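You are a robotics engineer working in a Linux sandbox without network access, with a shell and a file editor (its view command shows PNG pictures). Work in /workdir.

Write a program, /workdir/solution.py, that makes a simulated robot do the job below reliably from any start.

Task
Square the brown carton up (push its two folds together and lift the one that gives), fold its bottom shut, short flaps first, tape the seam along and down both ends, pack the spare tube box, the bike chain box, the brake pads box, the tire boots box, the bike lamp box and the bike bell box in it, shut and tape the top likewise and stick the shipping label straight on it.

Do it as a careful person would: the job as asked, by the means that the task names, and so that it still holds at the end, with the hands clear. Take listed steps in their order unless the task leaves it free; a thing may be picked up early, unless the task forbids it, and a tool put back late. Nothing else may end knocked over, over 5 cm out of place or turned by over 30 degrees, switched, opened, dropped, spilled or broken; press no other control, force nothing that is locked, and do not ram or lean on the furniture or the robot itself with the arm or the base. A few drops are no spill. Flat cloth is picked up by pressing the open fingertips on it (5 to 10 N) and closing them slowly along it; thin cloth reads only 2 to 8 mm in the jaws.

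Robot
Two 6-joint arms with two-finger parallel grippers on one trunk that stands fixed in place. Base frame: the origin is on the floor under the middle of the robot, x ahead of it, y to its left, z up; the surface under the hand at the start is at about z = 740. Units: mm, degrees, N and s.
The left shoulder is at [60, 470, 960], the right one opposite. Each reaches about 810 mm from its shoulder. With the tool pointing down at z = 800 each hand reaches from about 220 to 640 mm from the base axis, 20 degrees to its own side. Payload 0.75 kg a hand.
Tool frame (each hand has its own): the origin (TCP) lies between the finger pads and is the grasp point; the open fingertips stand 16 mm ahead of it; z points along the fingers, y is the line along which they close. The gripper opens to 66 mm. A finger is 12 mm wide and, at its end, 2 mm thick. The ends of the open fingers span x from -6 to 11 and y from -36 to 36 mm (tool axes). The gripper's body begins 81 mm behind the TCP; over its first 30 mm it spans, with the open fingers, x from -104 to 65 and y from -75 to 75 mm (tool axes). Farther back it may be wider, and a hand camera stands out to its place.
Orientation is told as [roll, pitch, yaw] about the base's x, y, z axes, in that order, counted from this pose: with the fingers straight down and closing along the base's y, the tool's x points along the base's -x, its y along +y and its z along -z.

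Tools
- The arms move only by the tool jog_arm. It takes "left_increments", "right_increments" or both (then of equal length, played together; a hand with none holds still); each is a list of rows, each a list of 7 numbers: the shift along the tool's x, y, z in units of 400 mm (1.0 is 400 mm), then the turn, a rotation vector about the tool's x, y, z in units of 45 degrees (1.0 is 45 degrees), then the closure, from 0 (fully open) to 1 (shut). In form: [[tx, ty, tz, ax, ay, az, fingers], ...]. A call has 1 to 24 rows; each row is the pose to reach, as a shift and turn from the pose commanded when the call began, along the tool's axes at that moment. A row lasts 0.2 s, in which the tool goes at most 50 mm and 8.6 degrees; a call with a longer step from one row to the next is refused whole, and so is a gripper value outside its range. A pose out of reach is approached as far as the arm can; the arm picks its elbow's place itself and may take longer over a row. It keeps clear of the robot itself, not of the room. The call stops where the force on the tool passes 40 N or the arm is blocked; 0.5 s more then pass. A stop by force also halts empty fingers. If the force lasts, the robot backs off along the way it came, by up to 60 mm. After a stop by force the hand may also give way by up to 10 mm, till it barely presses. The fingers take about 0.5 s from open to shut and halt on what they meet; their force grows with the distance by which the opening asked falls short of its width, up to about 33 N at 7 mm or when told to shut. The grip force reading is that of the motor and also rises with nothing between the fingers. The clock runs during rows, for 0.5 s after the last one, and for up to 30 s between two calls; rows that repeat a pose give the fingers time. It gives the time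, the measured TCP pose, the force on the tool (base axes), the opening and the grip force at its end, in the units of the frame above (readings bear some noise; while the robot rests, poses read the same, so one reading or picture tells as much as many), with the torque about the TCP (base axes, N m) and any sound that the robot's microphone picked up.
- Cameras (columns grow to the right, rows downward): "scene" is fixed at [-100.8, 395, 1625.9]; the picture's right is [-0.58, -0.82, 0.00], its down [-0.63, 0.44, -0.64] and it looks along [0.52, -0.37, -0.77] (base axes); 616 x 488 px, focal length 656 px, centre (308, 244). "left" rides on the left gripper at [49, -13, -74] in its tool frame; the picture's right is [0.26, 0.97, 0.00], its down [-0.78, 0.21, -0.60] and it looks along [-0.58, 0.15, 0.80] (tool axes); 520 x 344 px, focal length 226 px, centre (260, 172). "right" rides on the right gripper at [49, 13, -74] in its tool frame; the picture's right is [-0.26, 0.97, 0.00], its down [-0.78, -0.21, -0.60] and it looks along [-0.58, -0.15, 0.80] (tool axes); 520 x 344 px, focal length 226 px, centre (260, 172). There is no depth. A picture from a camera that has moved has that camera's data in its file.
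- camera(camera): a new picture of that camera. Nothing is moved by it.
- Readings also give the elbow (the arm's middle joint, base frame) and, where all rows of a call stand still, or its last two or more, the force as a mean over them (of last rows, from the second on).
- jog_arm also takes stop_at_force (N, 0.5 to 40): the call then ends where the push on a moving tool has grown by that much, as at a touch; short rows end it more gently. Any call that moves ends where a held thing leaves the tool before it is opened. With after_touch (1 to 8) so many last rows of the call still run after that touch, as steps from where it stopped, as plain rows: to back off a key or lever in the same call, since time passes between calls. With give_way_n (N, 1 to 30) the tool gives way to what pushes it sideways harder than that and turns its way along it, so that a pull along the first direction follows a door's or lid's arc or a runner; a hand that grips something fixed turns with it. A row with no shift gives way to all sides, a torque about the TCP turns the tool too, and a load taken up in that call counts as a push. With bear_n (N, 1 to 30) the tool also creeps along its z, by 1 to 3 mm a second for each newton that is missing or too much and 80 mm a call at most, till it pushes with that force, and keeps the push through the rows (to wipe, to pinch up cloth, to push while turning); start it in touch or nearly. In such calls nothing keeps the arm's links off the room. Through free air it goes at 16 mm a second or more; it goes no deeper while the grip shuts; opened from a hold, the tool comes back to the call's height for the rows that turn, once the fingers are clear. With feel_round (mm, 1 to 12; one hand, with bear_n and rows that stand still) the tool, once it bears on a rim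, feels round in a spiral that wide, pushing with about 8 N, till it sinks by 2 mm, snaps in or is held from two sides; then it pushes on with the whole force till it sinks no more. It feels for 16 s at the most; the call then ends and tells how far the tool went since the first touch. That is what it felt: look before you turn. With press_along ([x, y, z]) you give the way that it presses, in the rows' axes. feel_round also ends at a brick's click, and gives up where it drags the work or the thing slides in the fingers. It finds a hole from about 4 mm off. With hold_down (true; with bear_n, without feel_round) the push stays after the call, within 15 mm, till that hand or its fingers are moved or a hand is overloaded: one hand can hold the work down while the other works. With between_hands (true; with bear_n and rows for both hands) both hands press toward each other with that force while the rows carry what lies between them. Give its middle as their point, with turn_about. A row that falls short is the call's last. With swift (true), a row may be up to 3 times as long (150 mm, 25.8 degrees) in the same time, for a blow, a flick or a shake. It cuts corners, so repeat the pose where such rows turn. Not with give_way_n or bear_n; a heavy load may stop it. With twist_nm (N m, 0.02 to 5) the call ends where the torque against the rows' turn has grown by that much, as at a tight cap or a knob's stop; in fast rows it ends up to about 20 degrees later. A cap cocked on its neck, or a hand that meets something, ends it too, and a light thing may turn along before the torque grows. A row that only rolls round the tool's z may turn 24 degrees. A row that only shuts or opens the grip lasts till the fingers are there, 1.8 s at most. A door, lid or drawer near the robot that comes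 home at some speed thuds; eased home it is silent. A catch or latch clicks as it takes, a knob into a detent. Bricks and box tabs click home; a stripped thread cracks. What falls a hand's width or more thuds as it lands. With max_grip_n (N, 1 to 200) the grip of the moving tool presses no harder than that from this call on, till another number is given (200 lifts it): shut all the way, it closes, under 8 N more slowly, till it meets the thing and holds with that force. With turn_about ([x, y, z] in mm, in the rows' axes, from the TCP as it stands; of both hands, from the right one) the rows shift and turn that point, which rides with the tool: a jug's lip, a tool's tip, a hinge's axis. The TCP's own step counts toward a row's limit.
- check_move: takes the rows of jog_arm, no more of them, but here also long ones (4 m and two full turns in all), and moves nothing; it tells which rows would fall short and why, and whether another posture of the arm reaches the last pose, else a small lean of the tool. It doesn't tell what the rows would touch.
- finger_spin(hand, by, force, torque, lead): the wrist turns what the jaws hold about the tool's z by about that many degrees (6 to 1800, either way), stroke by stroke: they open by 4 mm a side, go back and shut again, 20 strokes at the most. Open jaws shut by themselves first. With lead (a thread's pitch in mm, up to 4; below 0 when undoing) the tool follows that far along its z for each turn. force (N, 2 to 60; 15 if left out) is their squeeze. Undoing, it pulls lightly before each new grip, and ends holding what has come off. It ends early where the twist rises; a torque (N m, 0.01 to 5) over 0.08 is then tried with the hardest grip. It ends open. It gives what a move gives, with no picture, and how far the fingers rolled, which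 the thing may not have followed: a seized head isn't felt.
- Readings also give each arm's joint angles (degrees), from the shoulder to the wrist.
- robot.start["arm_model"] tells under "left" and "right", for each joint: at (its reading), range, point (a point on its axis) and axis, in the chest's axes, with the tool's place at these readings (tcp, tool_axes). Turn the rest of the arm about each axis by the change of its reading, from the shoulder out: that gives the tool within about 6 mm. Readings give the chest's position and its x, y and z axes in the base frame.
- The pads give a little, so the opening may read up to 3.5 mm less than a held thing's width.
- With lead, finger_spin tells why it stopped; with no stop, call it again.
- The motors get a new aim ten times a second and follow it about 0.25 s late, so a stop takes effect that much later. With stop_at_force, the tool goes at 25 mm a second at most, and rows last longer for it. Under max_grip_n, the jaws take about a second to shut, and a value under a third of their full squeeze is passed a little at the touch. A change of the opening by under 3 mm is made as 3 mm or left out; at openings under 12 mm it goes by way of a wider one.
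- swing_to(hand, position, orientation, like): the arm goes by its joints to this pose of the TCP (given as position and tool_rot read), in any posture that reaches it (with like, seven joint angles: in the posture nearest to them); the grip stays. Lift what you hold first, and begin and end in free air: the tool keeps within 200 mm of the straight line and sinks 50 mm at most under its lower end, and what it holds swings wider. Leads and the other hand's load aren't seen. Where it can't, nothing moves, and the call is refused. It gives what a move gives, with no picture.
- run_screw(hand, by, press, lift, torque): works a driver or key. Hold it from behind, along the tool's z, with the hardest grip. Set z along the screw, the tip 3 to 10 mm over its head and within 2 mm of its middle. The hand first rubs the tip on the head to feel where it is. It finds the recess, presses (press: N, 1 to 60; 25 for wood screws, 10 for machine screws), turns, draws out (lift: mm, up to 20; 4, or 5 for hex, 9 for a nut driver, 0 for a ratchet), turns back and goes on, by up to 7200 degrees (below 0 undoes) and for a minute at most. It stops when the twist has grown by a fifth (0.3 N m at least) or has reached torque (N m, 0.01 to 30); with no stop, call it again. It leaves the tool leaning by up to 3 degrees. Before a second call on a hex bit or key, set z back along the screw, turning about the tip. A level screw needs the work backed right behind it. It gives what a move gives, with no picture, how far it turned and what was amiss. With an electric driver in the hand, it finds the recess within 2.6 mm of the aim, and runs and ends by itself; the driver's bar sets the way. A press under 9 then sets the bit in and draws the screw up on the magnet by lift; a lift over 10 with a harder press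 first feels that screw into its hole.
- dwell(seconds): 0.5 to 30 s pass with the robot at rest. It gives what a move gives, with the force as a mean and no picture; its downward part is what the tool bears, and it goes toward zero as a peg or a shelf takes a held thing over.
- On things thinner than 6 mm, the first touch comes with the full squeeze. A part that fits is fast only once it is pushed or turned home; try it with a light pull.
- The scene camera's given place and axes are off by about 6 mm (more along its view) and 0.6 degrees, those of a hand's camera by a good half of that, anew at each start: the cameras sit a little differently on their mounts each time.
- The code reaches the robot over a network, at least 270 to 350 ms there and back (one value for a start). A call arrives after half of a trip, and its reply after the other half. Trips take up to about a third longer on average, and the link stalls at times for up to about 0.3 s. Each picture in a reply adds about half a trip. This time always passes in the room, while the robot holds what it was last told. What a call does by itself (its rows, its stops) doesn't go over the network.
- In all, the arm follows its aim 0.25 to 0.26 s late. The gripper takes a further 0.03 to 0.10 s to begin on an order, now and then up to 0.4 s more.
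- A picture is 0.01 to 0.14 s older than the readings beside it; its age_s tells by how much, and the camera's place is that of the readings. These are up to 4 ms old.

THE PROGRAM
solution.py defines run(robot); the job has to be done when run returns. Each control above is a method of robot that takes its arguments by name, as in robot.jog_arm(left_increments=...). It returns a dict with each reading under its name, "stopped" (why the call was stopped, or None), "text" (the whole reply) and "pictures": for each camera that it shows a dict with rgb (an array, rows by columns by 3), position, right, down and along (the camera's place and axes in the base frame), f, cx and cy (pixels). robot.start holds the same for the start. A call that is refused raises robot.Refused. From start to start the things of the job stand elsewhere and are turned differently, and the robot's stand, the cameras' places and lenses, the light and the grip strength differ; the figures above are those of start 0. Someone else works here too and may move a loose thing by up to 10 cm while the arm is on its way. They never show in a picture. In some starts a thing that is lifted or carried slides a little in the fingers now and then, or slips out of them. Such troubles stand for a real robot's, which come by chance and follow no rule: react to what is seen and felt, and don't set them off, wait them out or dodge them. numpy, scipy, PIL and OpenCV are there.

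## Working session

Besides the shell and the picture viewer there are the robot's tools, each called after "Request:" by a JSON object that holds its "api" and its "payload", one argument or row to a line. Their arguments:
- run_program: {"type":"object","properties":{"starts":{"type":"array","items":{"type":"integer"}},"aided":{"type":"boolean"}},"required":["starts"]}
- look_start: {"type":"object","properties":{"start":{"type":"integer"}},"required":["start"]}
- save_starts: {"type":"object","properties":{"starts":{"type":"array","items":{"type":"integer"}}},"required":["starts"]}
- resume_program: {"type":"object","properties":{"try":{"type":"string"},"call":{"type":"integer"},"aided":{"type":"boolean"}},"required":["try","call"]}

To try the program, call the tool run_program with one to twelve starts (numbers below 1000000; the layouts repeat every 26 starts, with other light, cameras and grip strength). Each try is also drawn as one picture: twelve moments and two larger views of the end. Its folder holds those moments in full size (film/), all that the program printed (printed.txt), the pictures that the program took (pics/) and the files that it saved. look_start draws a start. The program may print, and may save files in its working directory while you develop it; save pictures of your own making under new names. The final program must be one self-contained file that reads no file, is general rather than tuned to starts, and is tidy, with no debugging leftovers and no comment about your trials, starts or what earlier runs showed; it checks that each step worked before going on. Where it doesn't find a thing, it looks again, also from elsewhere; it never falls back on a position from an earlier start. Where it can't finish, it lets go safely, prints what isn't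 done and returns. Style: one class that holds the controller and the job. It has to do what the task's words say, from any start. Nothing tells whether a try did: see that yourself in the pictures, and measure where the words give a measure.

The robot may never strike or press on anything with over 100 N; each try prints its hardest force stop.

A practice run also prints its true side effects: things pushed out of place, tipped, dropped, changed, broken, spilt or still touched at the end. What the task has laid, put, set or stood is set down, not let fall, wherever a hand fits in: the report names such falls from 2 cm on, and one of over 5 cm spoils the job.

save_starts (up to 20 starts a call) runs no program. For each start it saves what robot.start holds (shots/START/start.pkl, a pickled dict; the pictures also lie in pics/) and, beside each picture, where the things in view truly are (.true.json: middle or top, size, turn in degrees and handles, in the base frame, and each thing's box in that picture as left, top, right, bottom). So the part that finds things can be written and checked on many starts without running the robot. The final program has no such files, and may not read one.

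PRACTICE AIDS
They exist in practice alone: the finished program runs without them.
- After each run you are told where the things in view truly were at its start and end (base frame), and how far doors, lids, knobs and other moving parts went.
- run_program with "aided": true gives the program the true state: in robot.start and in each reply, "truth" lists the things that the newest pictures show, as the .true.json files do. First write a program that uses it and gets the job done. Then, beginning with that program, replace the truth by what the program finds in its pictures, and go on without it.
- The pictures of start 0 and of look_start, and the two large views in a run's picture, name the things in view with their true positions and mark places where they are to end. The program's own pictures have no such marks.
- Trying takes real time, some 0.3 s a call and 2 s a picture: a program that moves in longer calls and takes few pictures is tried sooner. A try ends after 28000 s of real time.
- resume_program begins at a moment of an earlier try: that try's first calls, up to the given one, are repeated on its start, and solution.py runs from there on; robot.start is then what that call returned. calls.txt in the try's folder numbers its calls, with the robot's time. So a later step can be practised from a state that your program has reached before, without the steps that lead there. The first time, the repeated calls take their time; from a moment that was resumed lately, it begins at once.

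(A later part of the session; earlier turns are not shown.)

```bash
cd /workdir && sed -n 220,420p src/p0_head.py
```

```text
def forward(hand, q):
    return chain(hand, q)[0]


def inverse(hand, T):
    """Both postures of the wrist that reach T; none if it is too far."""
    s = -SIDE[hand]
    w = T[:3, 3] - 199.7 * T[:3, 2] - [60, -470 * s, 960]
    level, upper = math.hypot(w[0], w[1]), math.hypot(59.6, 300)
    reach = math.hypot(level, w[2])
    if not 60 < reach < upper + 299:
        return []
    deg = math.degrees
    crank, pan = deg(math.atan2(59.6, 300)), deg(math.atan2(w[1], w[0]))
    lift = deg(math.atan2(level, w[2]) - math.acos((upper ** 2 + reach ** 2 - 9e4) / (2 * upper * reach))) - crank
    bend = 180 - deg(math.acos((upper ** 2 + 9e4 - reach ** 2) / (600 * upper))) + crank
    M = (rz(pan) @ ry(lift + bend)).T @ T[:3, :3]
    roll, spin = s * deg(math.atan2(M[1, 2], M[0, 2])), s * deg(math.atan2(M[2, 1], -M[2, 0]))
    pitch = deg(math.acos(min(1, max(-1, M[2, 2]))))
    return [np.array([s * pan, lift, bend, roll, pitch, spin]),
            np.array([s * pan, lift, bend, wrap(roll + 180), -pitch, wrap(spin + 180)])]


def trace(hand, path, q):
    """The joint angles along a path that is begun near q; None if it leaves the arm's reach."""
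    angles = []
    for T in path:
        postures = [q + wrap(p - q) for p in inverse(hand, T)]
        if not postures:
            return None
        q = min(postures, key=lambda p: np.abs(p - q).sum())
        angles.append(q)
    return np.array(angles)


def nudged(hand, q, by):
    """The posture nearest to q with the tool shifted, and free to turn a little."""
    goal = forward(hand, q)[:3, 3] + by
    return least_squares(lambda p: np.r_[forward(hand, p)[:3, 3] - goal, (p - q) / 3], q).x


def sweep(change):
    """About how far the hand's parts go (mm) with this change of the joints."""
    return norm(change * np.array([9, 9, 7, 3, 3.5, 2]))


def spare_range(angles):
    return np.minimum(angles - RANGE[:, 0], RANGE[:, 1] - angles).min()


def ease(angles):
    """How many degrees a path keeps from the joints' ends, a stretched elbow and a straight wrist."""
    step = np.abs(np.diff(angles, axis=0)).max(initial=0)
    return min(2 * spare_range(angles) - 4, angles[:, 2].min() - 18, np.abs(angles[:, 4]).min() - 5, 45 - step)


def torques(hand, q, forces):
    """The joints' torques (N m) from forces, each given with its point in the tool's frame."""
    T, points, directions = chain(hand, q)
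    return sum(((np.cross(place(T, at) - points, force) * directions).sum(1) for force, at in forces), np.zeros(6)) / 1e3


def own_weight(hand, q):
    T, points, directions = chain(hand, q)
    shoulder, _, elbow, wrist = points[:4]
    masses = ((0.8, shoulder + 0.7 * (elbow - shoulder), 1), (0.32, elbow + 0.35 * (wrist - elbow), 2),
              (0.41, elbow + 0.85 * (wrist - elbow), 3), (0.12, wrist, 4), (0.7, wrist + T[:3, :3] @ [-8, 0, 85], 5))
    return 9.81e-3 * sum(mass * (np.cross(centre - points, -Z) * directions).sum(1) * (np.arange(6) <= last)
                         for mass, centre, last in masses)


@functools.lru_cache(None)
def hand_shape(hand, gap, bare):
    """Points on a hand that is open by gap, without the last `bare` mm of its fingers."""
    camera = -13 * SIDE[hand]
    parts = [shell((-37, 30), (-75, 75), (-108, -81)), shell((43, 67), (camera - 12, camera + 12), (-97, -73)),
             shell((-125, -60), (-25, 25), (-145, -92)), shell((-35, 35), (-30, 30), (-200, -108), 24)]
    for z in np.arange(16 - bare, -82, -9):
        k = min(76, 16 - z) / 76
        parts.append([[x, s * y, z] for x in (-1 - 29 * k, 4 - 3 * k, 9 + 23 * k)
                      for y in (gap / 2 + 6.6 * k, gap / 2 + 2 + 32 * k) for s in (1, -1)])
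    return np.vstack(parts)


def finger_parts(gap):
    return [np.array([[x, side * (gap / 2 + y), z] for xs, ys, z in (((-1, 9), (0, 2), 16), ((-30, 32), (6, 34), -60))
                      for x in xs for y in ys]) for side in (1, -1)]


def arm_blocks(hand, q):
    """An arm as an obstacle for the other one."""
    T, points, _ = chain(hand, q)
    shoulder, elbow, wrist = points[1:4]
    return [block(T, [0, 0, -32], [50, 90, 96]), block(T, [12, 0, -92], [110, 150, 36]),
            block(T, [-92, 0, -118], [66, 50, 54]), block(T, [0, 0, -165], [70, 64, 120]),
            block(pose((elbow + wrist) / 2, axes(wrist - elbow, Y + 0.01 * X)), [0, 0, 0], [60, 60, 300]),
            block(pose((shoulder + elbow) / 2, axes(elbow - shoulder, Y + 0.01 * X)), [0, 0, 0], [90, 90, 340])]


def tip_at(point, R):
    return pose(point - R @ TIP, R)


def touching(point, normal, R, off=0):
    """Shut fingers, turned by R, that touch a face with this outward normal at point (or stand off it)."""
    across = np.abs(R.T @ normal)
    return tip_at(point + normal * (off + 5 * across[0] + 2 * across[1]), R)


def chisel(toward, tilt, flip):
    """Fingers that lean by tilt toward a level direction and close in that plane."""
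    c, s = cos_sin(tilt)
    return axes(unit(toward) * s - Z * c, flip * cross(Z, toward))


def fork(toward, tilt, flip=1):
    """Fingers that lean likewise but close level; with flip 1 the camera is on their underside."""
    c, s = cos_sin(tilt)
    return axes(unit(toward) * s - Z * c, flip * (-unit(toward) * c - Z * s))


# --------------------------------------------------------------------------------------------------- the carton

def flap_frame(carton, out, angle):
    """On the hinge of the flap on the side `out`: x along the flap, z out of its outer face. 90 is shut."""
    c, s = cos_sin(angle)
    hinge = out * (HALF_W - 1.5) if abs(out[0]) > 0.5 else out * (HALF_L - 1.5) - 3.5 * Z
    return carton @ pose(hinge, axes(out * c + Z * s, Z * c - out * s))


def flap_block(carton, out, angle):
    return block(flap_frame(carton, out, angle), [FLAP / 2, 0, 0], [FLAP, 232 if abs(out[0]) > 0.5 else 160, 3])


def wall_blocks(carton, depth):
    return [block(flap_frame(carton, out, 0), [-depth / 2, 0, 0], [depth, 236 if abs(out[0]) > 0.5 else 166, 3])
            for out in (X, -X, Y, -Y)]


def on_folds(flat, opened, rocked=0, slid=0, tilts=(29, 26), off=0):
    """Both hands on the folds of the flat carton once it is opened by that angle, rocked up and slid to the right."""
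    (c, s), along = cos_sin(opened), flat[:3, 1]
    base = flat @ pose([0, -115 - slid, 3.4], rx(rocked))
    return {'left': tip_at(place(base, [0, 232 + off, -3.4]), chisel(-along, tilts[0], -1)),
            'right': tip_at(place(base, [0, -160 * c - 2 - off, 160 * s + 0.5]), chisel(along, tilts[1], 1))}


def on_wall(carton, out, depth, swing, flip, off, along, skew):
    """Shut fingers on the wall `out`, at a lean where they grip; swing turns the lean away from the carton's -z."""
    c, s = cos_sin(swing)
    wall = pose(rz(skew) @ out * HALF_W) if out[0] else pose(out * HALF_L, rz(skew))
    lean, normal = -Z * c + cross(out, Z) * s, wall[:3, :3] @ out
    R = rot((47 + max(0, math.degrees(-normal @ lean) - 2)) * cross(lean, out)) @ axes(-out, flip * cross(out, lean))
    point = place(wall, cross(Z, out) * along + truing(out, skew) - Z * depth)
    return carton @ touching(point, normal, R, off)


def truing(out, skew):
    """How far off its middle the side `out` is pressed, so that the squeeze brings a skewed carton toward square."""
    return np.clip(0.3 * skew, -3, 3) * out[[1, 0, 2]]


def box_grip(name, lean, along):
    """The hand across a box, in the box's frame: leaning along it, and that far from its middle."""
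    (c, s), height = cos_sin(lean), BOXES[name][2]
    return tip_at([along + 4 * c, 0, height / 2 - min(height - 9, 20)], axes([s, 0, -c], -X))


def label_grip(side, flip):
    """The hand that pinches the label, turned aside by that angle, in the frame of the hanging label."""
    return tip_at(np.zeros(3), rx(-30) @ rz(side) @ chisel(Y, 90, flip))


# ------------------------------------------------------------------------------------------------- the tape gun

def gun_grip(lean, x, z, skew=0):
    """The hand on the gun's handle, in the gun's frame."""
    c, s = cos_sin(lean)
    return pose([x, -16.5, z], rz(skew) @ axes([s, 0, -c], X))


def gun_pose(roller, travel, nod):
    """The gun with its roller at that point; nod below 0 leans its handle into the level direction of travel."""
    c, s = cos_sin(nod)
    R = axes(cross(Z, travel), -Z * c + travel * s)
    return pose(roller - R @ ROLLER, R)


def gun_blocks(gun):
    roll = [block(gun @ pose([35.5, 10, -2], rz(angle)), [0, 0, 0], [102, 54, 54]) for angle in (0, 60, 120)]
    return [block(gun, [-88, -16.5, 0], [130, 22, 32]), block(gun, [120, -32, -2], [68, 62, 54]), *roll]


HELD = inv(gun_grip(50, GRIP_X - 2, GRIP_Z - 4))
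```

```bash
cd /workdir && sed -n 1,330p src/p3_job.py
```

```text
    # ----------------------------------------------------------------------------------------- handling the carton

    def set_carton(self, carton, flaps=None):
        """Notes the carton's pose and the angles of its upper flaps."""
        self.carton, self.flaps = carton, self.flaps if flaps is None else np.array(flaps, float)
        flaps = [flap_block(carton, out, angle) for out, angle in zip(SIDES, self.flaps)]
        load = [block(self.inside() @ T, [0, 0, 0], BOXES[name]) for name, T in self.packed.items()]
        self.things.update(zip(CARTON, (wall_blocks(carton, self.depth), flaps[:2], flaps[2:], load)))

    def set_flaps(self, axis, angle):
        self.set_carton(self.carton, np.where(np.dot(SIDES, axis), angle, self.flaps))

    def pair(self, axis):
        """The angles of the two upper flaps that face along this axis."""
        return self.flaps[np.dot(SIDES, axis) != 0]

    def inside(self):
        """The carton's frame that the boxes' places are given in."""
        return facing(self.carton, X - Y)

    def sides(self, axis):
        """Which of the carton's two sides along this axis each hand takes."""
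        left = axis if (self.carton[:3, :3] @ axis)[1] > 0 else -axis
        return {'left': left, 'right': -left}

    def approach(self, planner, closure):
        """Brings both hands up to the carton by planner()'s plans; anew, if it has been moved meanwhile."""
        certain = False
        for _ in range(5):
            plans, was = planner(), self.flat if self.carton is None else self.carton
            self.set_grip(closure)
            self.both(plans)
            if certain or self.carton_stays():
                return plans
            certain = alike(was, self.find_carton(), 6, 3)
        raise RuntimeError('the carton does not stay in its place')

    def plan_carry(self, frames, axis, depth, along=0, slant=0):
        """To take the carton through these frames by two opposite walls, that deep under the rim.

        along shifts both hands the same way from the walls' middles, slant shifts them opposite ways.
        """
        plans, carton = {}, [b for name in CARTON for b in self.things[name]]
        for hand, out in self.sides(axis).items():
            ways, aside = {}, along * (out @ axis) + slant
            for swing, flip in itertools.product(range(-180, 180, 15), (1, -1)):
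                stops = [(frames[0], 30), *((frame, 0) for frame in frames), (frames[-1], 30)]
                grip = on_wall(frames[0], out, depth, swing, flip, 0, aside, 0)
                if grip[2, 2] < 0.1 and distance(place(grip, hand_shape(hand, 0, 25)), carton) > 1:
                    ways[swing, flip] = [on_wall(T, out, depth, swing, flip, off, aside, self.skew) for T, off in stops]
            plans[hand] = self.plan(hand, ways, self.world(*CARTON))
            plans[hand].frames, plans[hand].out = frames, unit(out * [HALF_W, HALF_L, 0] + slant * cross(Z, out))
        return plans

    def carry(self, planner, force):
        """Squeezes the carton between the fingertips and takes it through the frames that planner() has chosen."""
        plans = self.approach(planner, 1)
        first, *_, last = plans['left'].frames

        def squeeze(part, frame, newtons, **pace):
            outward = {hand: frame[:3, :3] @ plan.out for hand, plan in plans.items()}
            self.go({hand: plan.path[part] for hand, plan in plans.items()}, rate=4,
                    push={hand: -newtons * outward[hand] for hand in HANDS}, **pace)
            if sum(self.lag(hand) @ outward[hand] for hand in HANDS) > 20:
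                raise RuntimeError('the carton is not between the hands')

        squeeze(1, first, 0, speed=6)
        squeeze(1, first, force, rows=3)
        self.doubt = last
        squeeze(slice(2, -2), last, force, speed=12)
        squeeze(-2, last, force, speed=10, hold=2)
        self.set_carton(last)
        self.doubt = first
        squeeze(-2, last, 0, rows=3)
        squeeze(-1, last, 0, speed=10)
        if self.find_carton()[:3, 2] @ last[:3, 2] < 0.5:
            raise RuntimeError('the carton has not turned with the hands')

    def easy_carry(self, options):
        """The plans for the first of these sets of plan_carry's arguments that is easy, or else for the best one."""
        best, most = None, -20
        for option in options:
            with contextlib.suppress(RuntimeError):
                plans = self.plan_carry(*option)
                score = min(plan.score for plan in plans.values())
                best, most = (plans, score) if score > most + 1 else (best, most)
            if most > 5:
                break
        if best is None:
            raise RuntimeError('the hands find no grip on the carton')
        return best

    def plan_slide(self, goal):
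        """The longest part of the way to the goal that one easy grip can do."""
        goal, options = facing(goal, self.carton[:3, 0]), []
        grips = ((40, 0), (15, 0), (15, 25), (15, -25))
        for (depth, slant), part, along, axis in itertools.product(grips, (1, 0.7, 0.45), (0, 30, -30, 55, -55), (X, Y)):
            frames = [blend(self.carton, goal, u) for u in np.linspace(0, part, 6)]
            if abs(along) + abs(slant) < 56 and abs((frames[3][:3, :3] @ axis)[1]) > 0.45:
                options.append((frames, axis, depth, along, slant))
        return self.easy_carry(options)

    def fitness(self, carton, planner):
        """How well the carton would stand there: clear of other things and of the edge, and with easy plans."""
        was = self.carton
        self.set_carton(carton)
        try:
            footing = carton[0, 3] - self.edge - max(np.abs(carton[0, :2]) * [70, 85])
            hull = skin([b for name in CARTON for b in self.things[name]])
            score = min(footing, distance(hull, self.world(*CARTON, 'table', 'drop')))
            return min([score] + [plan.score for plan in planner().values()]) if score > 0 else score
        except RuntimeError:
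            return -20
        finally:
            self.set_carton(was)

    def slide_for(self, planner, ys, yaws):
        """Slides the standing carton to a place that suits planner()'s plans; the first y and yaw are preferred."""
        goal, best = self.carton, self.fitness(self.carton, planner) + 6
        for i, j, k in sorted(np.ndindex(len(ys), len(yaws), 4), key=sum):
            if best > 14:
                break
            x = max(400, self.edge + max(np.abs(cos_sin(yaws[j])) * [100, 118])) + (0, -12, -24, 20)[k]
            spot = pose([x, ys[i], self.carton[2, 3]], rz(yaws[j]))
            goal, best = max((goal, best), (spot, self.fitness(spot, planner)), key=lambda option: option[1])
        for _ in range(7):
            if alike(self.carton, goal, 5, 2) or self.fitness(self.carton, planner) > min(8, best - 3):
                return
            self.carry(lambda: self.plan_slide(goal), 8 if self.packed else 4)
        raise RuntimeError('the carton does not slide to its place')

    def plan_tip(self, y, depth):
        """To lift the carton by its ends, at its centre of mass, tip it forward by a quarter turn and set it down."""
        now = self.carton
        middle = place(now, -depth * Z)
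        corners = shell((-HALF_W, HALF_W), (-HALF_L, HALF_L), (-self.depth, self.rise()), 300)
        about = now[:3, :3] @ self.sides(Y)['left']
        turned = [turn(now, rot(about * angle), middle) for angle in np.linspace(0, 90, 10)]
        sunk, options = [TABLE - place(frame, corners)[:, 2].min() for frame in turned], []
        for ahead, aside in itertools.product((0, 20, -15), (0, 30, -30)):
            over = np.array([self.station + ahead, y + aside, middle[2]]) - middle
            frames = [now] + [shift(frame, over * i / 9 + Z * (max(sunk) + 12)) for i, frame in enumerate(turned)]
            options.append((frames + [shift(turned[-1], over + Z * sunk[-1])], Y, depth))
        return self.easy_carry(options)

    def stand_up(self):
        """Tips the lying carton so that its bottom is up."""
        if self.carton[2, 2] < 0.5:
            self.carry(lambda: self.plan_tip(-36, WALL / 2), 10)

    def turn_over(self):
        """Tips the carton twice more, onto its taped bottom."""
        planner = functools.partial(self.plan_tip, -13, 62)
        if self.carton[2, 2] > 0.5:
            self.slide_for(planner, (-13, -35, 10), (0,))
        while self.carton[2, 2] > -0.5:
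            self.carry(planner, 10)
        self.depth, self.skew = WALL + 4, -self.skew
        self.set_carton(self.carton @ pose(-WALL * Z, ry(180)), np.zeros(4))

    def plan_splay(self):
        plans = {}

        def pinch(out, angle, reach, side, flip):
            return flap_frame(self.carton, out, angle) @ pose([reach, 0, 0], rz(side) @ axes(-X, flip * Y))

        for hand, out in self.sides(X).items():
            now = self.pair(X)[int(out[0] < 0)]
            marks = [(now, 125), *((angle, 70) for angle in np.linspace(now, -80, 8)), (-48, 70), (-48, 115)]
            ways = {way: [pinch(out, *mark, *way) for mark in marks]
                    for way in itertools.product(range(-45, 46, 15), (1, -1))}
            plans[hand] = self.plan(hand, ways, self.world('long flaps'), 40)
        return plans

    def splay(self):
        """Pinches the long flaps by their edges and bends them out till they stay so, to give the hand room."""
        plans = self.approach(self.plan_splay, 0.4)
        self.go({hand: plan.path[1] for hand, plan in plans.items()}, 8)
        self.go(grip={hand: 1 for hand in HANDS}, hold=4)
        for i in range(2, 9):
            self.go({hand: plan.path[i] for hand, plan in plans.items()}, 6, 3)
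        self.wait(30)
        self.go({hand: plan.path[-2] for hand, plan in plans.items()}, 6, 3)
        self.go(grip={hand: 0.4 for hand in HANDS}, hold=3)
        self.go({hand: plan.path[-1] for hand, plan in plans.items()}, 8)
        self.set_flaps(X, SPLAYED)
        self.find_carton()
        if max(self.pair(X)) > -25:
            raise RuntimeError('the long flaps do not stay open')

    def rise(self):
        """How far the upper flaps stand over the rim."""
        return 3 if min(self.flaps) > 75 else FLAP * cos_sin(np.abs(self.flaps).min())[0]

    def plan_drag(self):
        """To drag the flat carton to where the fingers have most room beside its folds."""
        blocks = self.world('table', 'flat', 'drop', 'back', 'wall')
        fingers = np.vstack([place(T, hand_shape(hand, 0, 0)) for _, *shape in ((0, 2, 0, 0, (29, 26), 8), *SQUARING[1:8:2])
                             for hand, T in on_folds(np.eye(4), *shape).items()])
        fingers, sheet = fingers[fingers[:, 2] < 90], shell((-131, 131), (-275, 115), (0, 12), 26)

        def room(flat):
            return min(distance(place(flat, fingers), blocks), 18)

        def merit(goal):
            way = min(distance(place(frame, sheet), blocks) for frame in between(self.flat, goal, 4))
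            return room(goal) + 2 * min(way, 5) - abs(yaw_of(goal)) / 3 - norm(goal[:2, 3] - [self.station, 35]) / 20

        goal = max((pose([self.station + x, y, TABLE], rz(yaw)) for x in range(-15, 46, 15) for y in range(-20, 81, 8)
                    for yaw in range(-15, 16, 5)), key=merit)
        frames, plans = [self.flat, *between(self.flat, goal, 4)], {}
        for hand, y in (('left', 60), ('right', -110)):
            ways = {}
            for yaw, tilt, flip in itertools.product(range(-60, 61, 20), (10, 45), (1, -1)):
                on = touching(np.array([0, y, 10]), Z, chisel(rz(yaw) @ Y * -SIDE[hand], tilt, flip))
                ways[yaw, tilt, flip] = [shift(frames[0] @ on, 40 * Z), *(f @ on for f in frames), shift(goal @ on, 40 * Z)]
            plans[hand] = self.plan(hand, ways, self.world('flat'))
            plans[hand].goal = goal
            plans[hand].needed = room(self.flat) < min(5, room(goal) - 6) or not alike(self.flat, goal, 30, 12)
        return plans

    def make_room(self):
        """Drags the flat carton under the fingertips till its folds lie free and square to the robot."""
        for _ in range(4):
            if not self.plan_drag()['left'].needed:
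                return
            plans = self.approach(self.plan_drag, 1)
            self.go({hand: plan.path[1] for hand, plan in plans.items()}, 6)
            self.go(push={hand: -7 * Z for hand in HANDS}, rows=3)
            self.go({hand: plan.path[2:-1] for hand, plan in plans.items()}, 6, 2,
                    push={hand: 3 * unit(plan.path[-1][:3, 3] - plan.path[0][:3, 3]) - 7 * Z for hand, plan in plans.items()})
            self.go({hand: shift(self.aim(hand), self.lag(hand) * [1.5, 1.5, 0]) for hand in HANDS}, 3)
            self.go(push={hand: np.zeros(3) for hand in HANDS}, rows=3)
            self.go({hand: plan.path[-1] for hand, plan in plans.items()}, 10)
            self.set_flat(plans['left'].goal)
            self.find_carton()

    def push_folds(self):
        """Pushes the folds together, lifts the right one, and bends the walls past square till they stay square."""
        opened = max(2, self.opened)
        tilts = [np.interp(opened, (45, 60, 75, 85), both) for both in ((29, 29, 34, 45), (26, 33, 42, 48))]

        def planner():
            near, last = on_folds(self.flat, opened, 0, 0, tilts, 8), on_folds(self.flat, 90, 0, 70, (47, 55))
            return {hand: self.plan(hand, {0: [shift(near[hand], 70 * Z), near[hand], last[hand]]}, [], least=-10)
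                    for hand in HANDS}

        def squeeze(goal, line, force, **pace):
            self.go(goal, push={'left': -force * line, 'right': force * line}, **pace)
            if (self.lag('left') - self.lag('right')) @ line > 14:
                raise RuntimeError('a finger has slipped off its fold')

        def move(force, *shape):
            goal = on_folds(flat, *shape)
            squeeze(goal, unit(place(goal['left'], TIP) - place(goal['right'], TIP)), force, speed=8, rate=3)

        self.approach(planner, 1)
        flat, along, near = self.flat, self.flat[:3, 1], on_folds(self.flat, opened, 0, 0, tilts, 8)
        self.opened = opened
        self.go({hand: shift(near[hand], 20 * Z) for hand in HANDS}, 15)
        self.go(near, 6)
        self.go(on_folds(flat, opened, 0, 0, tilts), 3)
        if opened < 5:
            for force in (8, 13, min(17, self.firmest('left', -along))):
                squeeze(on_folds(flat, 2), along, force, rows=3)
                self.go(on_folds(flat, 5), rows=3)
            self.go(on_folds(flat, 14), 4)
        for stage in SQUARING:
            if stage[1] > opened:
                move(*stage)
        self.wait(30)
        for angle, rocked, tilt in ((125, 28, 55), (110, 13, 55), (100, 4, 51), (90, 1, 47), (84, 1, 47)):
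            move(0, angle, rocked, 70, (tilt, 55))
        self.set_flat(shift(flat, -70 * along), 90)
        self.go({'left': [shift(self.aim('left'), 12 * along), shift(self.aim('left'), 30 * along + 100 * Z)],
                 'right': [shift(self.aim('right'), 15 * Z), shift(self.aim('right'), -40 * along + 40 * Z)]}, 12)

    def square_up(self):
        if self.opened < 78:
            if not self.opened:
                self.make_room()
            self.push_folds()
            self.find_carton()
        if self.opened < 78:
            raise RuntimeError('the carton does not stay square')
        del self.things['flat']
        self.skew = self.opened - 90
        self.set_carton(self.flat @ pose([-WALL / 2, -80 * cos_sin(self.opened)[0], HALF_W], axes(-X, Z)))

    def fold_marks(self, axis):
        """Stage by stage: the flap's angle, the inner finger's distance from the hinge, the hand's tilt, gap and stand-off."""
        short = axis is Y
        first, last = min(*self.pair(axis), 30), (148 if self.packed else 162) if short else 90
        marks = [(angle, 70 + min(angle, 0) / 5, np.interp(angle, [-50, 0, 45], [82, 68, 44]), 64, off)
                 for angle, off in ((first, 45), (first, 4), *((a, 0) for a in (-30, -10, 10, 20, 32, 45) if a > first))]
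        for angle in (*range(45, last - 4, 15), last):
            reach = np.interp(angle, [60, 120], [68, 38])
            marks.append((angle, reach, np.interp(angle, [45, 90, 130, 160], [43, 30, 12, -8]) if short else 45, 0, 0))
        return marks

    def plan_fold(self, axis):
        """Till the first flaps brace the walls, the fingers must not slide on them: they touch squarely, rubber first."""
        plans, limp = {}, axis is Y and not self.packed
        for hand, out in self.sides(axis).items():
            inward, ways = -self.carton[:3, :3] @ out, {}
            for side, flip in itertools.product(range(-32, 33, 8), (1, -1)):
                ways[side, flip] = []
                for angle, reach, tilt, gap, off in self.fold_marks(axis):
                    flap, R = flap_frame(self.carton, out, angle), chisel(inward, tilt, flip) @ ry(side)
                    if limp and gap:
                        flap = shift(flap, self.carton[:3, :3] @ truing(out, self.skew))
                        R = chisel(inward, tilt + (45 - angle) / 5, flip) @ ry(min(side, -4))
                    T = touching(place(flap, [reach, 0, 1.5]), flap[:3, 2], R, off)
                    ways[side, flip].append(T @ pose([0, -flip * gap / 2, 0]))
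            plans[hand] = self.plan(hand, ways, self.world('walls', 'load', 'short flaps', *(['long flaps'] if out[0] else [])))
        return plans

    def fold(self, axis):
        """Folds a pair of flaps in and holds them; the short ones go far in, so that they stay under the long ones.

        While the creases are stiff the hands are open: their lower fingers keep the carton between them.
        """
        short, planner = axis is Y, functools.partial(self.plan_fold, axis)

        def bear(i, more=0):
            angle, reach, *_ = marks[i]
            force = more + (1000 if short else 1550) * np.interp(angle, [-30, 10, 30, 60], [0.1, 0.25, 0.25, 0.2]) / reach
            inward = {hand: -flap_frame(self.carton, out, angle)[:3, 2] for hand, out in self.sides(axis).items()}
            self.go({hand: plan.path[i] for hand, plan in plans.items()}, 6, push={hand: force * inward[hand] for hand in HANDS})
            return max(self.lag(hand) @ inward[hand] for hand in HANDS) < 10
```

```bash
cd /workdir && sed -n 330,640p src/p3_job.py
```

```text
            return max(self.lag(hand) @ inward[hand] for hand in HANDS) < 10

        if self.packed:
            self.slide_for(planner, (0, -25, 25), (-40, -25, 0) if short else (-52, -58, -48))
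        else:
            self.slide_for(planner, *(((-25, 0, -50), (0, -15, 15)) if short else ((-115, -90, -60, -25), (47, 52, 57, 62))))
        plans, marks = self.approach(planner, 0), self.fold_marks(axis)
        self.go({hand: plan.path[1] for hand, plan in plans.items()}, 10)
        for i in range(2, len(marks)):
            if marks[i][3] < marks[i - 1][3]:
                if not any(bear(i - 1, more) for more in (0, 2, 4, 6)):
                    raise RuntimeError('a flap does not give')
                self.go(grip={hand: 1 for hand in HANDS})
            bear(i)
        self.wait(30)
        self.set_flaps(axis, TUCKED if short else FOLDED)
        self.go({hand: [T for T, mark in zip(plan.path, marks) if not mark[3]][-2::-1] for hand, plan in plans.items()}, 8,
                push={hand: np.zeros(3) for hand in HANDS})
        self.go({hand: self.aim(hand) @ pose([0, 0, -70]) for hand in HANDS}, 15)
        self.find_carton()
        if min(self.pair(axis)) < (78 if short else 38):
            raise RuntimeError('a flap does not stay folded')

    def shut(self):
        """Folds the short flaps in, then the long ones over them."""
        self.find_carton()
        if min(self.pair(Y)) < 78:
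            if max(self.pair(X)) > 14:
                self.slide_for(self.plan_splay, (0, 25, -25), (-50, 50))
                self.splay()
            self.fold(Y)
        self.fold(X)

    # ------------------------------------------------------------------------------------------------- packing

    def set_box(self, name, box):
        self.boxes[name], self.things[name] = box, [block(box, [0, 0, 0], BOXES[name])]

    def plan_box(self, name, goal, over):
        """The grip that suits both the box where it lies and its goal: the plans for taking it and setting it down.

        A box that is hard to reach is taken askew; it turns into line as the fingers shut.
        """
        length, width, _ = BOXES[name]
        blocks, options = self.world(name, 'table', 'drop'), []
        for skews, lean, along in itertools.product(([0], [-12, 12]), (0, 8, 14, 20, 26, 35, 45), (0, 0.1, 0.2, -0.2)):
            if any(skews) and max([0] + [option[0] for option in options]) > 4:
                break
            grip = box_grip(name, lean, along * length)
            grips = {(end, skew): moved(self.boxes[name], [0, 0, end]) @ turn(grip, rz(skew), grip[:3, 3])
                     for end in (0, 180) for skew in skews}
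            with contextlib.suppress(RuntimeError):
                take = self.plan('left', {key: [shift(T, 90 * Z + 25 * T[:3, 0]), T] for key, T in grips.items()}, blocks, 66, 12)
                put = self.plan('left', {0: [shift(goal @ grip, over * Z), goal @ grip]}, blocks, width + 8, 12)
                worse, better = sorted((put.score, take.score))
                options.append((worse + min(0, better - 5) - abs(along) * length / 4 - max(skews) / 4, take, put))
        if not options:
            raise RuntimeError(f'there is no way to move the {name}')
        return max(options, key=lambda option: option[0])

    def hover(self, name, goal, over):
        """Brings the open hand close over the box, looking at it on the way. Gives the plans for moving it."""
        see = functools.partial(self.see_box, name)
        for _ in range(4):
            was, (_, take, put) = self.boxes[name], self.plan_box(name, goal, over)
            self.set_grip(0, 'left')
            self.travel('left', take.q)
            self.find(name, see, 'left', [self.shoot('left')])
            if alike(was, self.boxes[name], 8, 5):
                take.path = [self.boxes[name] @ inv(was) @ T for T in take.path]
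                self.travel('left', take.q)
                self.go({'left': shift(take.path[1], 35 * Z)}, 20)
                if self.box_stays(name):
                    return take, put
                self.go({'left': take.path[0]}, 20)
        raise RuntimeError(f'the {name} does not stay in its place')

    def move_box(self, name, goal, over):
        """Takes a box and sets it down at the goal, from that far above; in trouble, it puts the box back."""
        arm, width, (take, put) = self.arms['left'], BOXES[name][1], self.hover(name, goal, over)

        def check():
            if abs(self.gap('left') + 1 - width) > 5:
                raise RuntimeError(f'the {name} is not in the fingers')

        def set_down(plan):
            if self.gap('left') > 10:
                self.go({'left': shift(plan.path[1], 25 * Z)}, 12)
                self.go({'left': plan.path[1]}, 4, hold=1)
            arm.cargo = arm.load = None
            self.go(grip={'left': 1 - (width + 8) / 66}, hold=4, max_grip_n=200)
            self.go({'left': shift(self.aim('left'), 30 * Z)}, 6)

        self.go({'left': take.path[1]}, 6, hold=1)
        self.go(grip={'left': 1}, hold=7, max_grip_n=12)
        held = inv(self.where('left')) @ self.boxes[name]
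        try:
            check()
            arm.cargo, arm.load = place(held, shell(*np.outer(BOXES[name], [-0.5, 0.5]), 20)), (0.12, held[:3, 3])
            del self.things[name]
            self.go({'left': shift(take.path[1], 90 * Z)}, 12)
            check()
            self.travel('left', put.q)
            self.confirm_carton('right')
            check()
            set_down(put)
        except RuntimeError:
            self.wait(2)
            lost_at_goal = self.gap('left') < 10 and norm((self.aim('left') - put.path[1])[:2, 3]) < 30
            if self.gap('left') > 10 and not alike(self.aim('left'), take.path[1], 100, 10):
                self.travel('left', take.q)
            set_down(take)
            if not lost_at_goal:
                self.set_box(name, self.boxes[name])
                raise
        self.go({'left': shift(put.path[1], 60 * Z)}, 20)
        arrived = self.share_of(BOX_PAINTS[name], self.shoot('left'), box_parts(name, goal)) > 0.04
        self.go({'left': put.path[0]}, 20)
        if not arrived:
            raise RuntimeError(f'the {name} is not where it was set down')

    def ease_of_box(self, name, start, goal, over):
        """The score of moving a box from start to goal."""
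        was, self.boxes[name] = self.boxes[name], start
        try:
            return self.plan_box(name, goal, over)[0]
        except RuntimeError:
            return -20
        finally:
            self.boxes[name] = was

    def bring_nearer(self, name):
        """Sets a box down where a grip that suits its place in the carton can take it."""
        blocks, shape = self.world(name, 'table', 'drop'), shell(*np.outer(BOXES[name], [-0.5, 0.5]), 20)
        spots = [pose([x, y, TABLE + BOXES[name][2] / 2], rz(yaw)) for x in self.station + np.arange(-30, 150, 30)
                 for y in range(170, 500, 30) for yaw in (0, -30)]
        best, most = None, -19
        for spot in sorted(spots, key=lambda T: abs(T[0, 3] - 450) / 20 - min(distance(place(T, shape), blocks), 45))[:25]:
            if most < 4 and self.ease_of_box(name, spot, *self.berth(name)) > 4:
                score = self.ease_of_box(name, self.boxes[name], spot, 90)
                best, most = (spot, score) if score > most + 1 else (best, most)
        if best is not None:
            self.move_box(name, best, 90)
            self.set_box(name, best)

    def berth(self, name):
        """Where a box is let go in the carton, and from how far above it comes; at the ends the hand has to lean."""
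        (x, y, floor), (_, width, height) = STOWAGE[name], BOXES[name]
        tilt = 25 * np.sign(y)
        c, s = cos_sin(abs(tilt))
        return self.inside() @ pose([x, y, floor + 1.5 + height / 2 * c + width / 2 * s], rx(tilt)), 85 - floor

    def stow(self, name):
        if self.ease_of_box(name, self.boxes[name], *self.berth(name)) < 2:
            self.bring_nearer(name)
        self.move_box(name, *self.berth(name))
        self.packed[name] = pose(STOWAGE[name] + BOXES[name][2] / 2 * Z)
        self.set_carton(self.carton)
        self.check_box(name)

    def open_up(self):
        """Turns the carton so that the left hand reaches into it, and spreads its long flaps."""
        def planner():
            plans = self.plan_splay()
            splayed = [flap_block(self.carton, out, SPLAYED * abs(out[0])) for out in (X, -X, Y, -Y)] + self.things['walls']
            for name, box in self.boxes.items():
                ways = {end: [moved(box, [0, 0, end]) @ box_grip(name, 8, 0)] for end in (0, 180)}
                plans[name, 'put'] = self.plan('left', {0: [self.berth(name)[0] @ box_grip(name, 8, 0)]}, [])
                if distance(box[None, :3, 3], splayed) < 150 and box[0, 3] < 540:
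                    plans[name, 'take'] = self.plan('left', ways, splayed, 66)
            return plans

        self.slide_for(planner, (0, 25, -25, 50), (-50, -45, -55))
        self.splay()

    # -------------------------------------------------------------------------------------------------- taping

    def plan_gun(self, gun):
        """The right arm's postures high over, just over and on the handle of a gun that lies there."""
        blocks, best = self.world('gun', 'table', 'drop'), SimpleNamespace(score=-2, postures=None)

        def room(q):
            return distance(place(forward('right', q), hand_shape('right', 56, 0)), blocks)

        for lean, skew in itertools.product((40, 33, 26), sorted(range(-15, 16, 3), key=abs)):
            cost = abs(skew) / 3 + 0.6 * (40 - lean)
            for q in inverse('right', gun @ gun_grip(lean, GRIP_X, GRIP_Z, skew)):
                if min(1.5 * room(q), 16) - cost > best.score:
                    postures = [nudged('right', q, by * Z - back * gun[:3, 0]) for by, back in ((170, 10), (60, 15))] + [q]
                    least = min(map(room, postures))
                    score = min(1.5 * least, 16) - cost
                    if score > best.score and least > 2 and spare_range(np.array(postures) - self.arms['right'].offset) > 5:
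                        best = SimpleNamespace(score=score, postures=postures)
        if best.postures is None:
            raise RuntimeError('the tape gun is out of reach')
        return best

    def free_gun(self):
        """If the hand cannot take the gun where it lies, drags it to the nearest clear place where it can."""
        with contextlib.suppress(RuntimeError):
            return self.plan_gun(self.gun)
        for by in sorted(itertools.product(range(-100, 101, 25), range(-100, 101, 25), (0, -15, 15)), key=norm):
            goal = moved(self.gun, by)
            with contextlib.suppress(RuntimeError):
                if distance(skin(gun_blocks(goal)), self.world('gun', 'table')) > 10 and self.plan_gun(goal).score > 8:
                    break
        else:
            raise RuntimeError('there is no place where the tape gun can be taken')
        self.drag_gun(goal)
        return self.plan_gun(self.gun)

    def plan_gun_drag(self, goal):
        """To drag the gun by its handle: near the roll if there is room, or else by its end."""
        frames, ways = [self.gun, *between(self.gun, goal, 3)], {}
        for holds in (((30, -55), (15, -55), (0, -62), (-15, -85)), ((30, -130), (0, -130))):
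            for (lean, x), end in itertools.product(holds, (0, 180)):
                grips = [moved(frame @ gun_grip(lean, x, 0), [0, 0, end]) for frame in frames]
                ways[lean, x, end] = [shift(grips[0], 70 * Z), *grips, shift(grips[-1], 140 * Z)]
            with contextlib.suppress(RuntimeError):
                return self.plan('right', ways, self.world('gun', 'table', 'drop'), 46, 0)
        raise RuntimeError('the hand finds no room at the tape gun')

    def drag_gun(self, goal):
        """Drags the gun over the table by its handle till it lies there."""
        for _ in range(4):
            if alike(self.gun, goal, 15, 10):
                return
            plan = self.plan_gun_drag(goal)
            self.set_grip(0.3, 'right')
            self.travel('right', plan.q)
            self.go({'right': plan.path[1]}, 6, hold=1)
            self.go(grip={'right': 1}, hold=5)
            self.go({'right': plan.path[2:-1]}, 5, 3, hold=1)
            self.go(grip={'right': 0.3}, hold=5)
            self.go({'right': plan.path[-1]}, 12)
            self.set_grip(0, 'right')
            self.gun = goal
            self.find_gun()
        raise RuntimeError('the tape gun does not slide to its place')

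    def take_gun(self):
        """Grips the gun's handle close to the roll, so that its end comes to rest under the hand, and lifts it."""
        was = self.gun
        self.set_grip(0, 'right')
        self.travel('right', self.plan_gun(was).postures[0])
        self.find_gun()
        self.gun_home = self.gun @ inv(was) @ self.gun_home
        high, over, on = self.free_gun().postures
        self.set_grip(0.15, 'right')
        self.travel('right', high)
        self.bend('right', over, 20)
        if self.share_of('red', self.shoot('right'), [place(self.gun, gun_parts()[1])]) < 0.3:
            raise RuntimeError('the tape gun has been moved')
        self.bend('right', on, 6)
        self.go(grip={'right': 1}, hold=5)
        self.hold_gun(HELD)
        del self.things['gun']
        self.rack = high, over, on
        self.bend('right', over, 6)
        self.bend('right', high, 14)
        self.check_gun()

    def put_gun_back(self):
        """Lays the gun down the way it was lifted, and sees to it that it lies where it was found."""
        high, over, on = self.rack
        if self.gap('right') > 10:
            self.travel('right', high)
            self.bend('right', over, 14)
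            self.bend('right', on, 5)
        self.hold_gun(None)
        self.go(grip={'right': 0.15}, hold=5)
        if self.aim('right')[2, 3] < TABLE + 60:
            self.bend('right', over, 10)
        self.things['gun'] = gun_blocks(self.gun)
        self.travel('right', high)
        self.set_grip(0, 'right')
        self.find_gun()
        self.drag_gun(self.gun_home)

    def hold_gun(self, held):
        """Notes the gun's pose in the right hand's frame."""
        arm, self.held = self.arms['right'], held
        if held is None:
            arm.load, arm.contact, arm.cargo = None, TIP, None
            return
        arm.load, arm.contact = (0.3, place(held, [10, 0, 0])), place(held, ROLLER)
        arm.cargo = skin(gun_blocks(held), 20)

    def seam(self):
        """The frame on the shut carton whose y runs along the seam to the left."""
        return shift(facing(self.carton, X), 1.5 * Z)

    def on_seam(self, y, z, nod):
        """The right hand with the gun's roller at that place along and over the seam."""
        top = self.seam()
        return gun_pose(place(top, [0, y, z]), top[:3, 1], nod) @ inv(self.gun_in_hand())

    def gun_in_hand(self):
        return HELD if self.held is None else self.held

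    def plan_tape(self):
        """The gun's course, and how the left hand holds the long flaps down ahead of it and beside it."""
        top, blocks = self.seam(), self.world(*CARTON)
        ahead = {(tilt, y): [tip_at(place(top, [0, y + back, z]), fork(-top[:3, 1], tilt))
                             for back, z in ((60, 70), (0, 80), (0, 3))] for tilt, y in ((25, 90), (35, 90), (45, 90), (48, 98))}
        beside = {(y, yaw, flip): [touching(place(top, [52, y, 0]), Z, chisel(rz(yaw) @ -top[:3, 0], 47, flip), off)
                                   for off in (50, 0)] for y in (-30, 0, 30) for yaw in range(0, 61, 15) for flip in (1, -1)}
        course = self.plan('right', {0: [self.on_seam(*mark) for mark in COURSE]}, self.world(*CARTON, 'gun'), least=-4)
        strain = max(own_weight('right', q)[1] for q in trace('right', dense(course.path), course.q))
        course.score, plans = min(course.score, 20 * (STRONGEST - strain)), {'gun': course}
        for name, ways, gap, marks in (('ahead', ahead, 66, COURSE[:1]), ('beside', beside, 0, COURSE[5:8])):
```

```bash
cd /workdir && sed -n 640,890p src/p3_job.py
```

```text
        for name, ways, gap, marks in (('ahead', ahead, 66, COURSE[:1]), ('beside', beside, 0, COURSE[5:8])):
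            hands = dense([self.on_seam(*mark) for mark in marks])[::2]
            other = [b for T, q in zip(hands, trace('right', hands, course.q))
                     for b in arm_blocks('right', q) + gun_blocks(T @ self.gun_in_hand())]
            plans[name] = self.plan('left', ways, blocks + other, gap)
        return plans

    def press_top(self, plan, closure):
        """The left hand bears on the long flaps."""
        self.set_grip(closure, 'left')
        self.travel('left', plan.q)
        self.go({'left': plan.path[1:]}, 8)
        self.go(push={'left': -14 * Z}, rows=3)

    def tape(self):
        """Lays one strip up the far end, along the seam and down the near end, and cuts it there."""
        top, plans = self.seam(), self.plan_tape()
        along = top[:3, 1]

        def roll(marks, forward, down, speed=5):
            self.go({'right': [self.on_seam(*mark) for mark in marks]}, speed, 3, push={'right': forward * along - down * Z})
            self.feel_gun()
            return place(inv(top) @ self.where('right') @ self.held, ROLLER)

        self.park('left')
        self.travel('right', plans['gun'].q)
        self.confirm_carton('left')
        self.press_top(plans['ahead'], 0)
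        self.set_flaps(X, 90)
        self.sounds.clear()
        for force in (10, 11, 13):
            roll(COURSE[1:2], 0, 0, 15)
            self.check_gun()
            roll(COURSE[2:3], 0, 0, 3)
            roll(COURSE[2:3], force, 0)
            if self.heard('rip'):
                break
        else:
            raise RuntimeError('the tape does not stick')
        roll([(-END, 2, FAR - 4)], force, -2)
        roll([(-END, 14, FAR - 10)], 4, -2, 3)
        roll([(-END + 6, 20, 20), (-104, 18, 15)], 0, 0, 3)
        self.look_at_gun()
        for y in range(-104, -78, 5):
            if roll([(y, 17, 15)], 0, 0, 3)[1] > -106 and roll([(y + 4, 12, 8)], 2, 10, 2)[1] > -106:
                break
        else:
            raise RuntimeError('the roller does not get over the edge')
        if roll([(-30, 12, -8)], 2, 10)[1] < -50 or self.heard('snap'):
            raise RuntimeError('the tape does not run along the seam')
        held = self.aim('left')
        self.go({'left': shift(held, 15 * Z)}, 5, push={'left': np.zeros(3)})
        self.go({'left': [shift(held, 50 * along + 25 * Z), shift(held, 100 * along + 60 * Z)]}, 15)
        self.press_top(plans['beside'], 1)
        roll([(20, 12, -20)], 2, 11)
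        roll([(60, 12, -30)], 2, 11)
        roll([(100, 12, -40)], 1, 12)
        roll([(HALF_L - 4, 12, -42)], 0, 12, 3)
        roll([(HALF_L - 2, 13, -48)], 0, 0, 1)
        roll([(HALF_L + 4, 15, NEAR)], 0, 0, 3)
        roll([(END + 4, 8, NEAR)], 0, 0, 3)
        roll([(END + 2, -4, NEAR)], 0, 0, 3)
        laid = self.heard('rip')
        roll([(END, -5, NEAR)], -9, 0, 1)
        _, y, z = roll([(END, -20, NEAR)], -9, 1)
        last = -20 - (TAB + z - 1.15 * (END - y))
        roll([(END, last, NEAR)], -9, 1, 3)
        whole = not self.heard('snap')
        for nod in (-50, -45, -40, -35, -30, -25):
            roll([(END + max(0, nod + 38) * 0.4, last + 5, nod)], -5, 0)
        roll(COURSE[9:], 0, 0, 10)
        self.go({'left': plans['beside'].path[0]}, 10, push={'left': np.zeros(3)})
        if not (whole and self.heard('rip') > laid > 11):
            raise RuntimeError('the tape has not run off the roll all the way')

    def leave_course(self):
        """Eases the gun up from either end of the carton, where the arm is stretched too far to lift it briskly."""
        for low, high in ((COURSE[2], COURSE[0]), (COURSE[7], COURSE[-1])):
            if alike(self.aim('right'), self.on_seam(*low), 50, 15):
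                with contextlib.suppress(RuntimeError):
                    self.go({'right': self.on_seam(*high)}, 3, 1)

    # ------------------------------------------------------------------------------------------------ the label

    def plan_peel(self):
        label = self.label
        ahead, ways = label[:3, 0], {}
        for dip, side, flip in itertools.product((25, 35, 40), range(-60, 61, 10), (1, -1)):
            R = rot(dip * label[:3, 1]) @ rz(side) @ chisel(ahead, 90, flip)
            grip = tip_at(place(label, [-LABEL[0] / 2 + 12, 0, 0]), R)
            ways[dip, side, flip] = [shift(grip, up * Z - back * ahead)
                                     for back, up in ((16, 45), (16, 0), (0, 0), (0, 12), (0, 30), (10, 55), (20, 90), (20, 140))]
        for dip, side, least in ((35, 0, 8), (35, 20, 8), (35, 40, 6), (40, 60, 4), (40, 60, 0)):
            with contextlib.suppress(RuntimeError):
                some = {key: way for key, way in ways.items() if key[0] <= dip and abs(key[1]) <= side}
                return self.plan('right', some, self.world('feeder', 'label'), 24, least=least)
        raise RuntimeError('the label is out of reach')

    def take_label(self):
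        """Pinches the label's free end and peels it off its feeder."""
        for _ in range(4):
            was = self.label
            shot = self.face('right', was[:3, 3], [[x, y, -1] for x in (0, 0.5, 1) for y in (-0.5, 0)], 260)
            self.find('label', self.see_label, 'right', [shot])
            if alike(was, self.label, 8, 4):
                break
        plan = self.plan_peel()
        self.set_grip(0.62, 'right')
        self.travel('right', plan.q)
        self.go({'right': plan.path[1:3]}, 5, hold=1)
        self.go({'right': plan.path[3]}, 6, grip={'right': 0.85})
        self.go(grip={'right': 1}, hold=4)
        self.go({'right': plan.path[4:]}, 4)
        del self.things['label']
        self.pinch = label_grip(*plan.key[1:])
        self.arms['right'].cargo = place(inv(self.pinch), np.vstack(label_parts() + label_parts(10, 6)))

    def plan_stick(self, pinch):
        """The right hand's arc that lays the label down from its far end, and the left hand's way of pressing it."""
        spot, blocks = self.seam() @ pose([LABEL_X, 0, 0]), self.world(*CARTON)
        arc = [spot @ pose(LABEL[0] / 2 * Y - 101 * rx(-angle) @ Y) @ pinch for angle in (40, 30, 20, 12, 5)]
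        ways = {(yaw, flip): [spot @ touching(y * Y, Z, chisel(rz(yaw) @ -Y, 47, flip), off)
                              for y, off in ((44, 50), (44, 0), (-44, 0))]
                for yaw in (-30, -15, 0, 15, 30) for flip in (1, -1)}
        return {'left': self.plan('left', ways, blocks), 'right': self.plan('right', {0: [shift(arc[0], 50 * Z), *arc]}, blocks)}

    def lay_label(self):
        """Brings the label over the carton, turns it into line with the seam and lays it down."""
        arm = self.arms['right']
        if arm.cargo is None:
            pinch = label_grip(*self.plan_peel().key[1:])
            self.slide_for(lambda: self.plan_stick(pinch), (-40, -80, 0), (0, 20, -20, 40))
            self.take_label()
        self.travel('right', self.plan_stick(self.pinch)['right'].q)
        hanging = self.look_at_label(self.where('right') @ inv(self.pinch))
        if hanging is None:
            arm.cargo = None
            raise RuntimeError('the label is not in the fingers')
        self.pinch = inv(hanging) @ self.where('right')
        self.confirm_carton('left')
        plan = self.plan_stick(self.pinch)['right']
        self.travel('right', plan.q)
        self.go({'right': plan.path[1]}, 5)
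        arm.cargo = None
        self.go({'right': plan.path[2:]}, 3)

    def press_label(self):
        """Holds the label down while the right hand lets go of it, and presses it on all over."""
        spot, held, plan = self.seam() @ pose([LABEL_X, 0, 0]), self.aim('right'), self.plan_stick(self.pinch)['left']
        dabs = [(0, 44), (0, 22), (0, 0), (0, -22), (0, -44), (26, -44), (-26, -44), (-26, 0), (26, 0), (26, 44), (-26, 44)]
        self.set_grip(1, 'left')
        self.travel('left', plan.q)
        for x, y in dabs:
            on = touching(place(spot, [x, y, 0]), Z, plan.path[0][:3, :3])
            self.go({'left': shift(on, 14 * Z)}, 12)
            self.go({'left': on}, 4)
            self.go(push={'left': -9 * Z}, rows=3, hold=2)
            if self.arms['right'].grip:
                self.go(grip={'right': 0.85}, hold=4)
                self.go({'right': [shift(held, -30 * spot[:3, 1]), shift(held, -70 * spot[:3, 1] + 30 * Z)]}, 4)
                self.park('right')
            self.go({'left': shift(on, 14 * Z)}, 5, push={'left': np.zeros(3)})
        self.go({'left': shift(on, 60 * Z)}, 12)
        self.check_label()

    def check_label(self):
        shots = self.watch()
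        self.find('carton', self.see_carton, 'left', shots)
        spot = self.seam() @ pose([LABEL_X, 0, 0], rz(90))
        label, _ = self.locate(shots, corners([block(np.eye(4), [0, 0, 0], [*LABEL, 0.4])]), ['white'], spot[2, 3], spot)
        self.note_fit('stuck', _, [yaw_of(label) - yaw_of(spot), *(label - spot)[:2, 3]] if _ else [0])
        if label is None or abs(wrap(yaw_of(label) - yaw_of(spot), 180)) > 6 or norm((label - spot)[:2, 3]) > 25:
            raise RuntimeError('the label does not lie straight on the carton')

    # ----------------------------------------------------------------------------------------------------- the job

    def seal(self):
        """Fetches the gun, tapes the seam that is up, and puts the gun back."""
        self.free_gun()
        self.slide_for(lambda: {**self.plan_tape(), 'take': self.plan_gun(self.gun)},
                       (-120, -105, -135, -90, -150), (47, 50, 44, 41))
        self.take_gun()
        self.tape()
        self.park('left')
        self.put_gun_back()
        self.find_carton()
        if min(self.pair(X)) < 78:
            raise RuntimeError('the tape does not hold the flaps down')
        self.set_carton(self.carton, [TUCKED, TUCKED, 90, 90])

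    def retreat(self):
        """Stops pushing, lets go of the carton, puts the gun back, and draws both hands clear."""
        self.go(push={hand: np.zeros(3) for hand in HANDS}, rows=3)
        for hand, arm in self.arms.items():
            if arm.cargo is None and self.room(hand, arm.q, self.world()) < 40:
                self.set_grip(min(arm.grip, 0.85), hand)
                with contextlib.suppress(RuntimeError):
                    self.bend(hand, nudged(hand, arm.q, 45 * Z - 55 * self.aim(hand)[:3, 2]), 10)
        self.park('left')
        if self.held is not None:
            self.leave_course()
            self.put_gun_back()
        self.park()

    def attempt(self, name, step, tries=5):
        """Does a step; if it goes wrong, draws back, looks at the carton and begins it again. False if all tries fail."""
        for count in range(tries):
            try:
                if count:
                    self.retreat()
                    self.find_carton()
                step()
                return True
            except (*TROUBLES, self.robot.Refused) as trouble:
                self.trouble(trouble)
                print(f'Trouble in the step "{name}": {trouble}')
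        return False

    def steps_of_job(self):
        return [('look the table over', self.survey),
                ('square the carton up', self.square_up),
                ('stand it bottom up', self.stand_up),
                ('shut the bottom', self.shut),
                ('tape the bottom', self.seal),
                ('turn the carton over', self.turn_over),
                ('spread its top flaps', self.open_up),
                *((f'pack the {name}', functools.partial(self.stow, name)) for name in STOWAGE),
                ('shut the top', self.shut),
                ('tape the top', self.seal),
                ('lay the label on', self.lay_label),
                ('press the label down', self.press_label)]

    def work(self):
        """Does the job; where it cannot go on, it lets go and tells what is not done."""
        steps = self.steps_of_job()
        while steps and self.attempt(*steps[0]):
            steps.pop(0)
        if steps:
            print('Not done: ' + ', '.join(name for name, _ in steps) + '.')
            with contextlib.suppress(*TROUBLES, self.robot.Refused):
                self.retreat()
        else:
            print('The carton is packed, taped and labelled.')


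def run(robot):
    Packer(robot).work()
```

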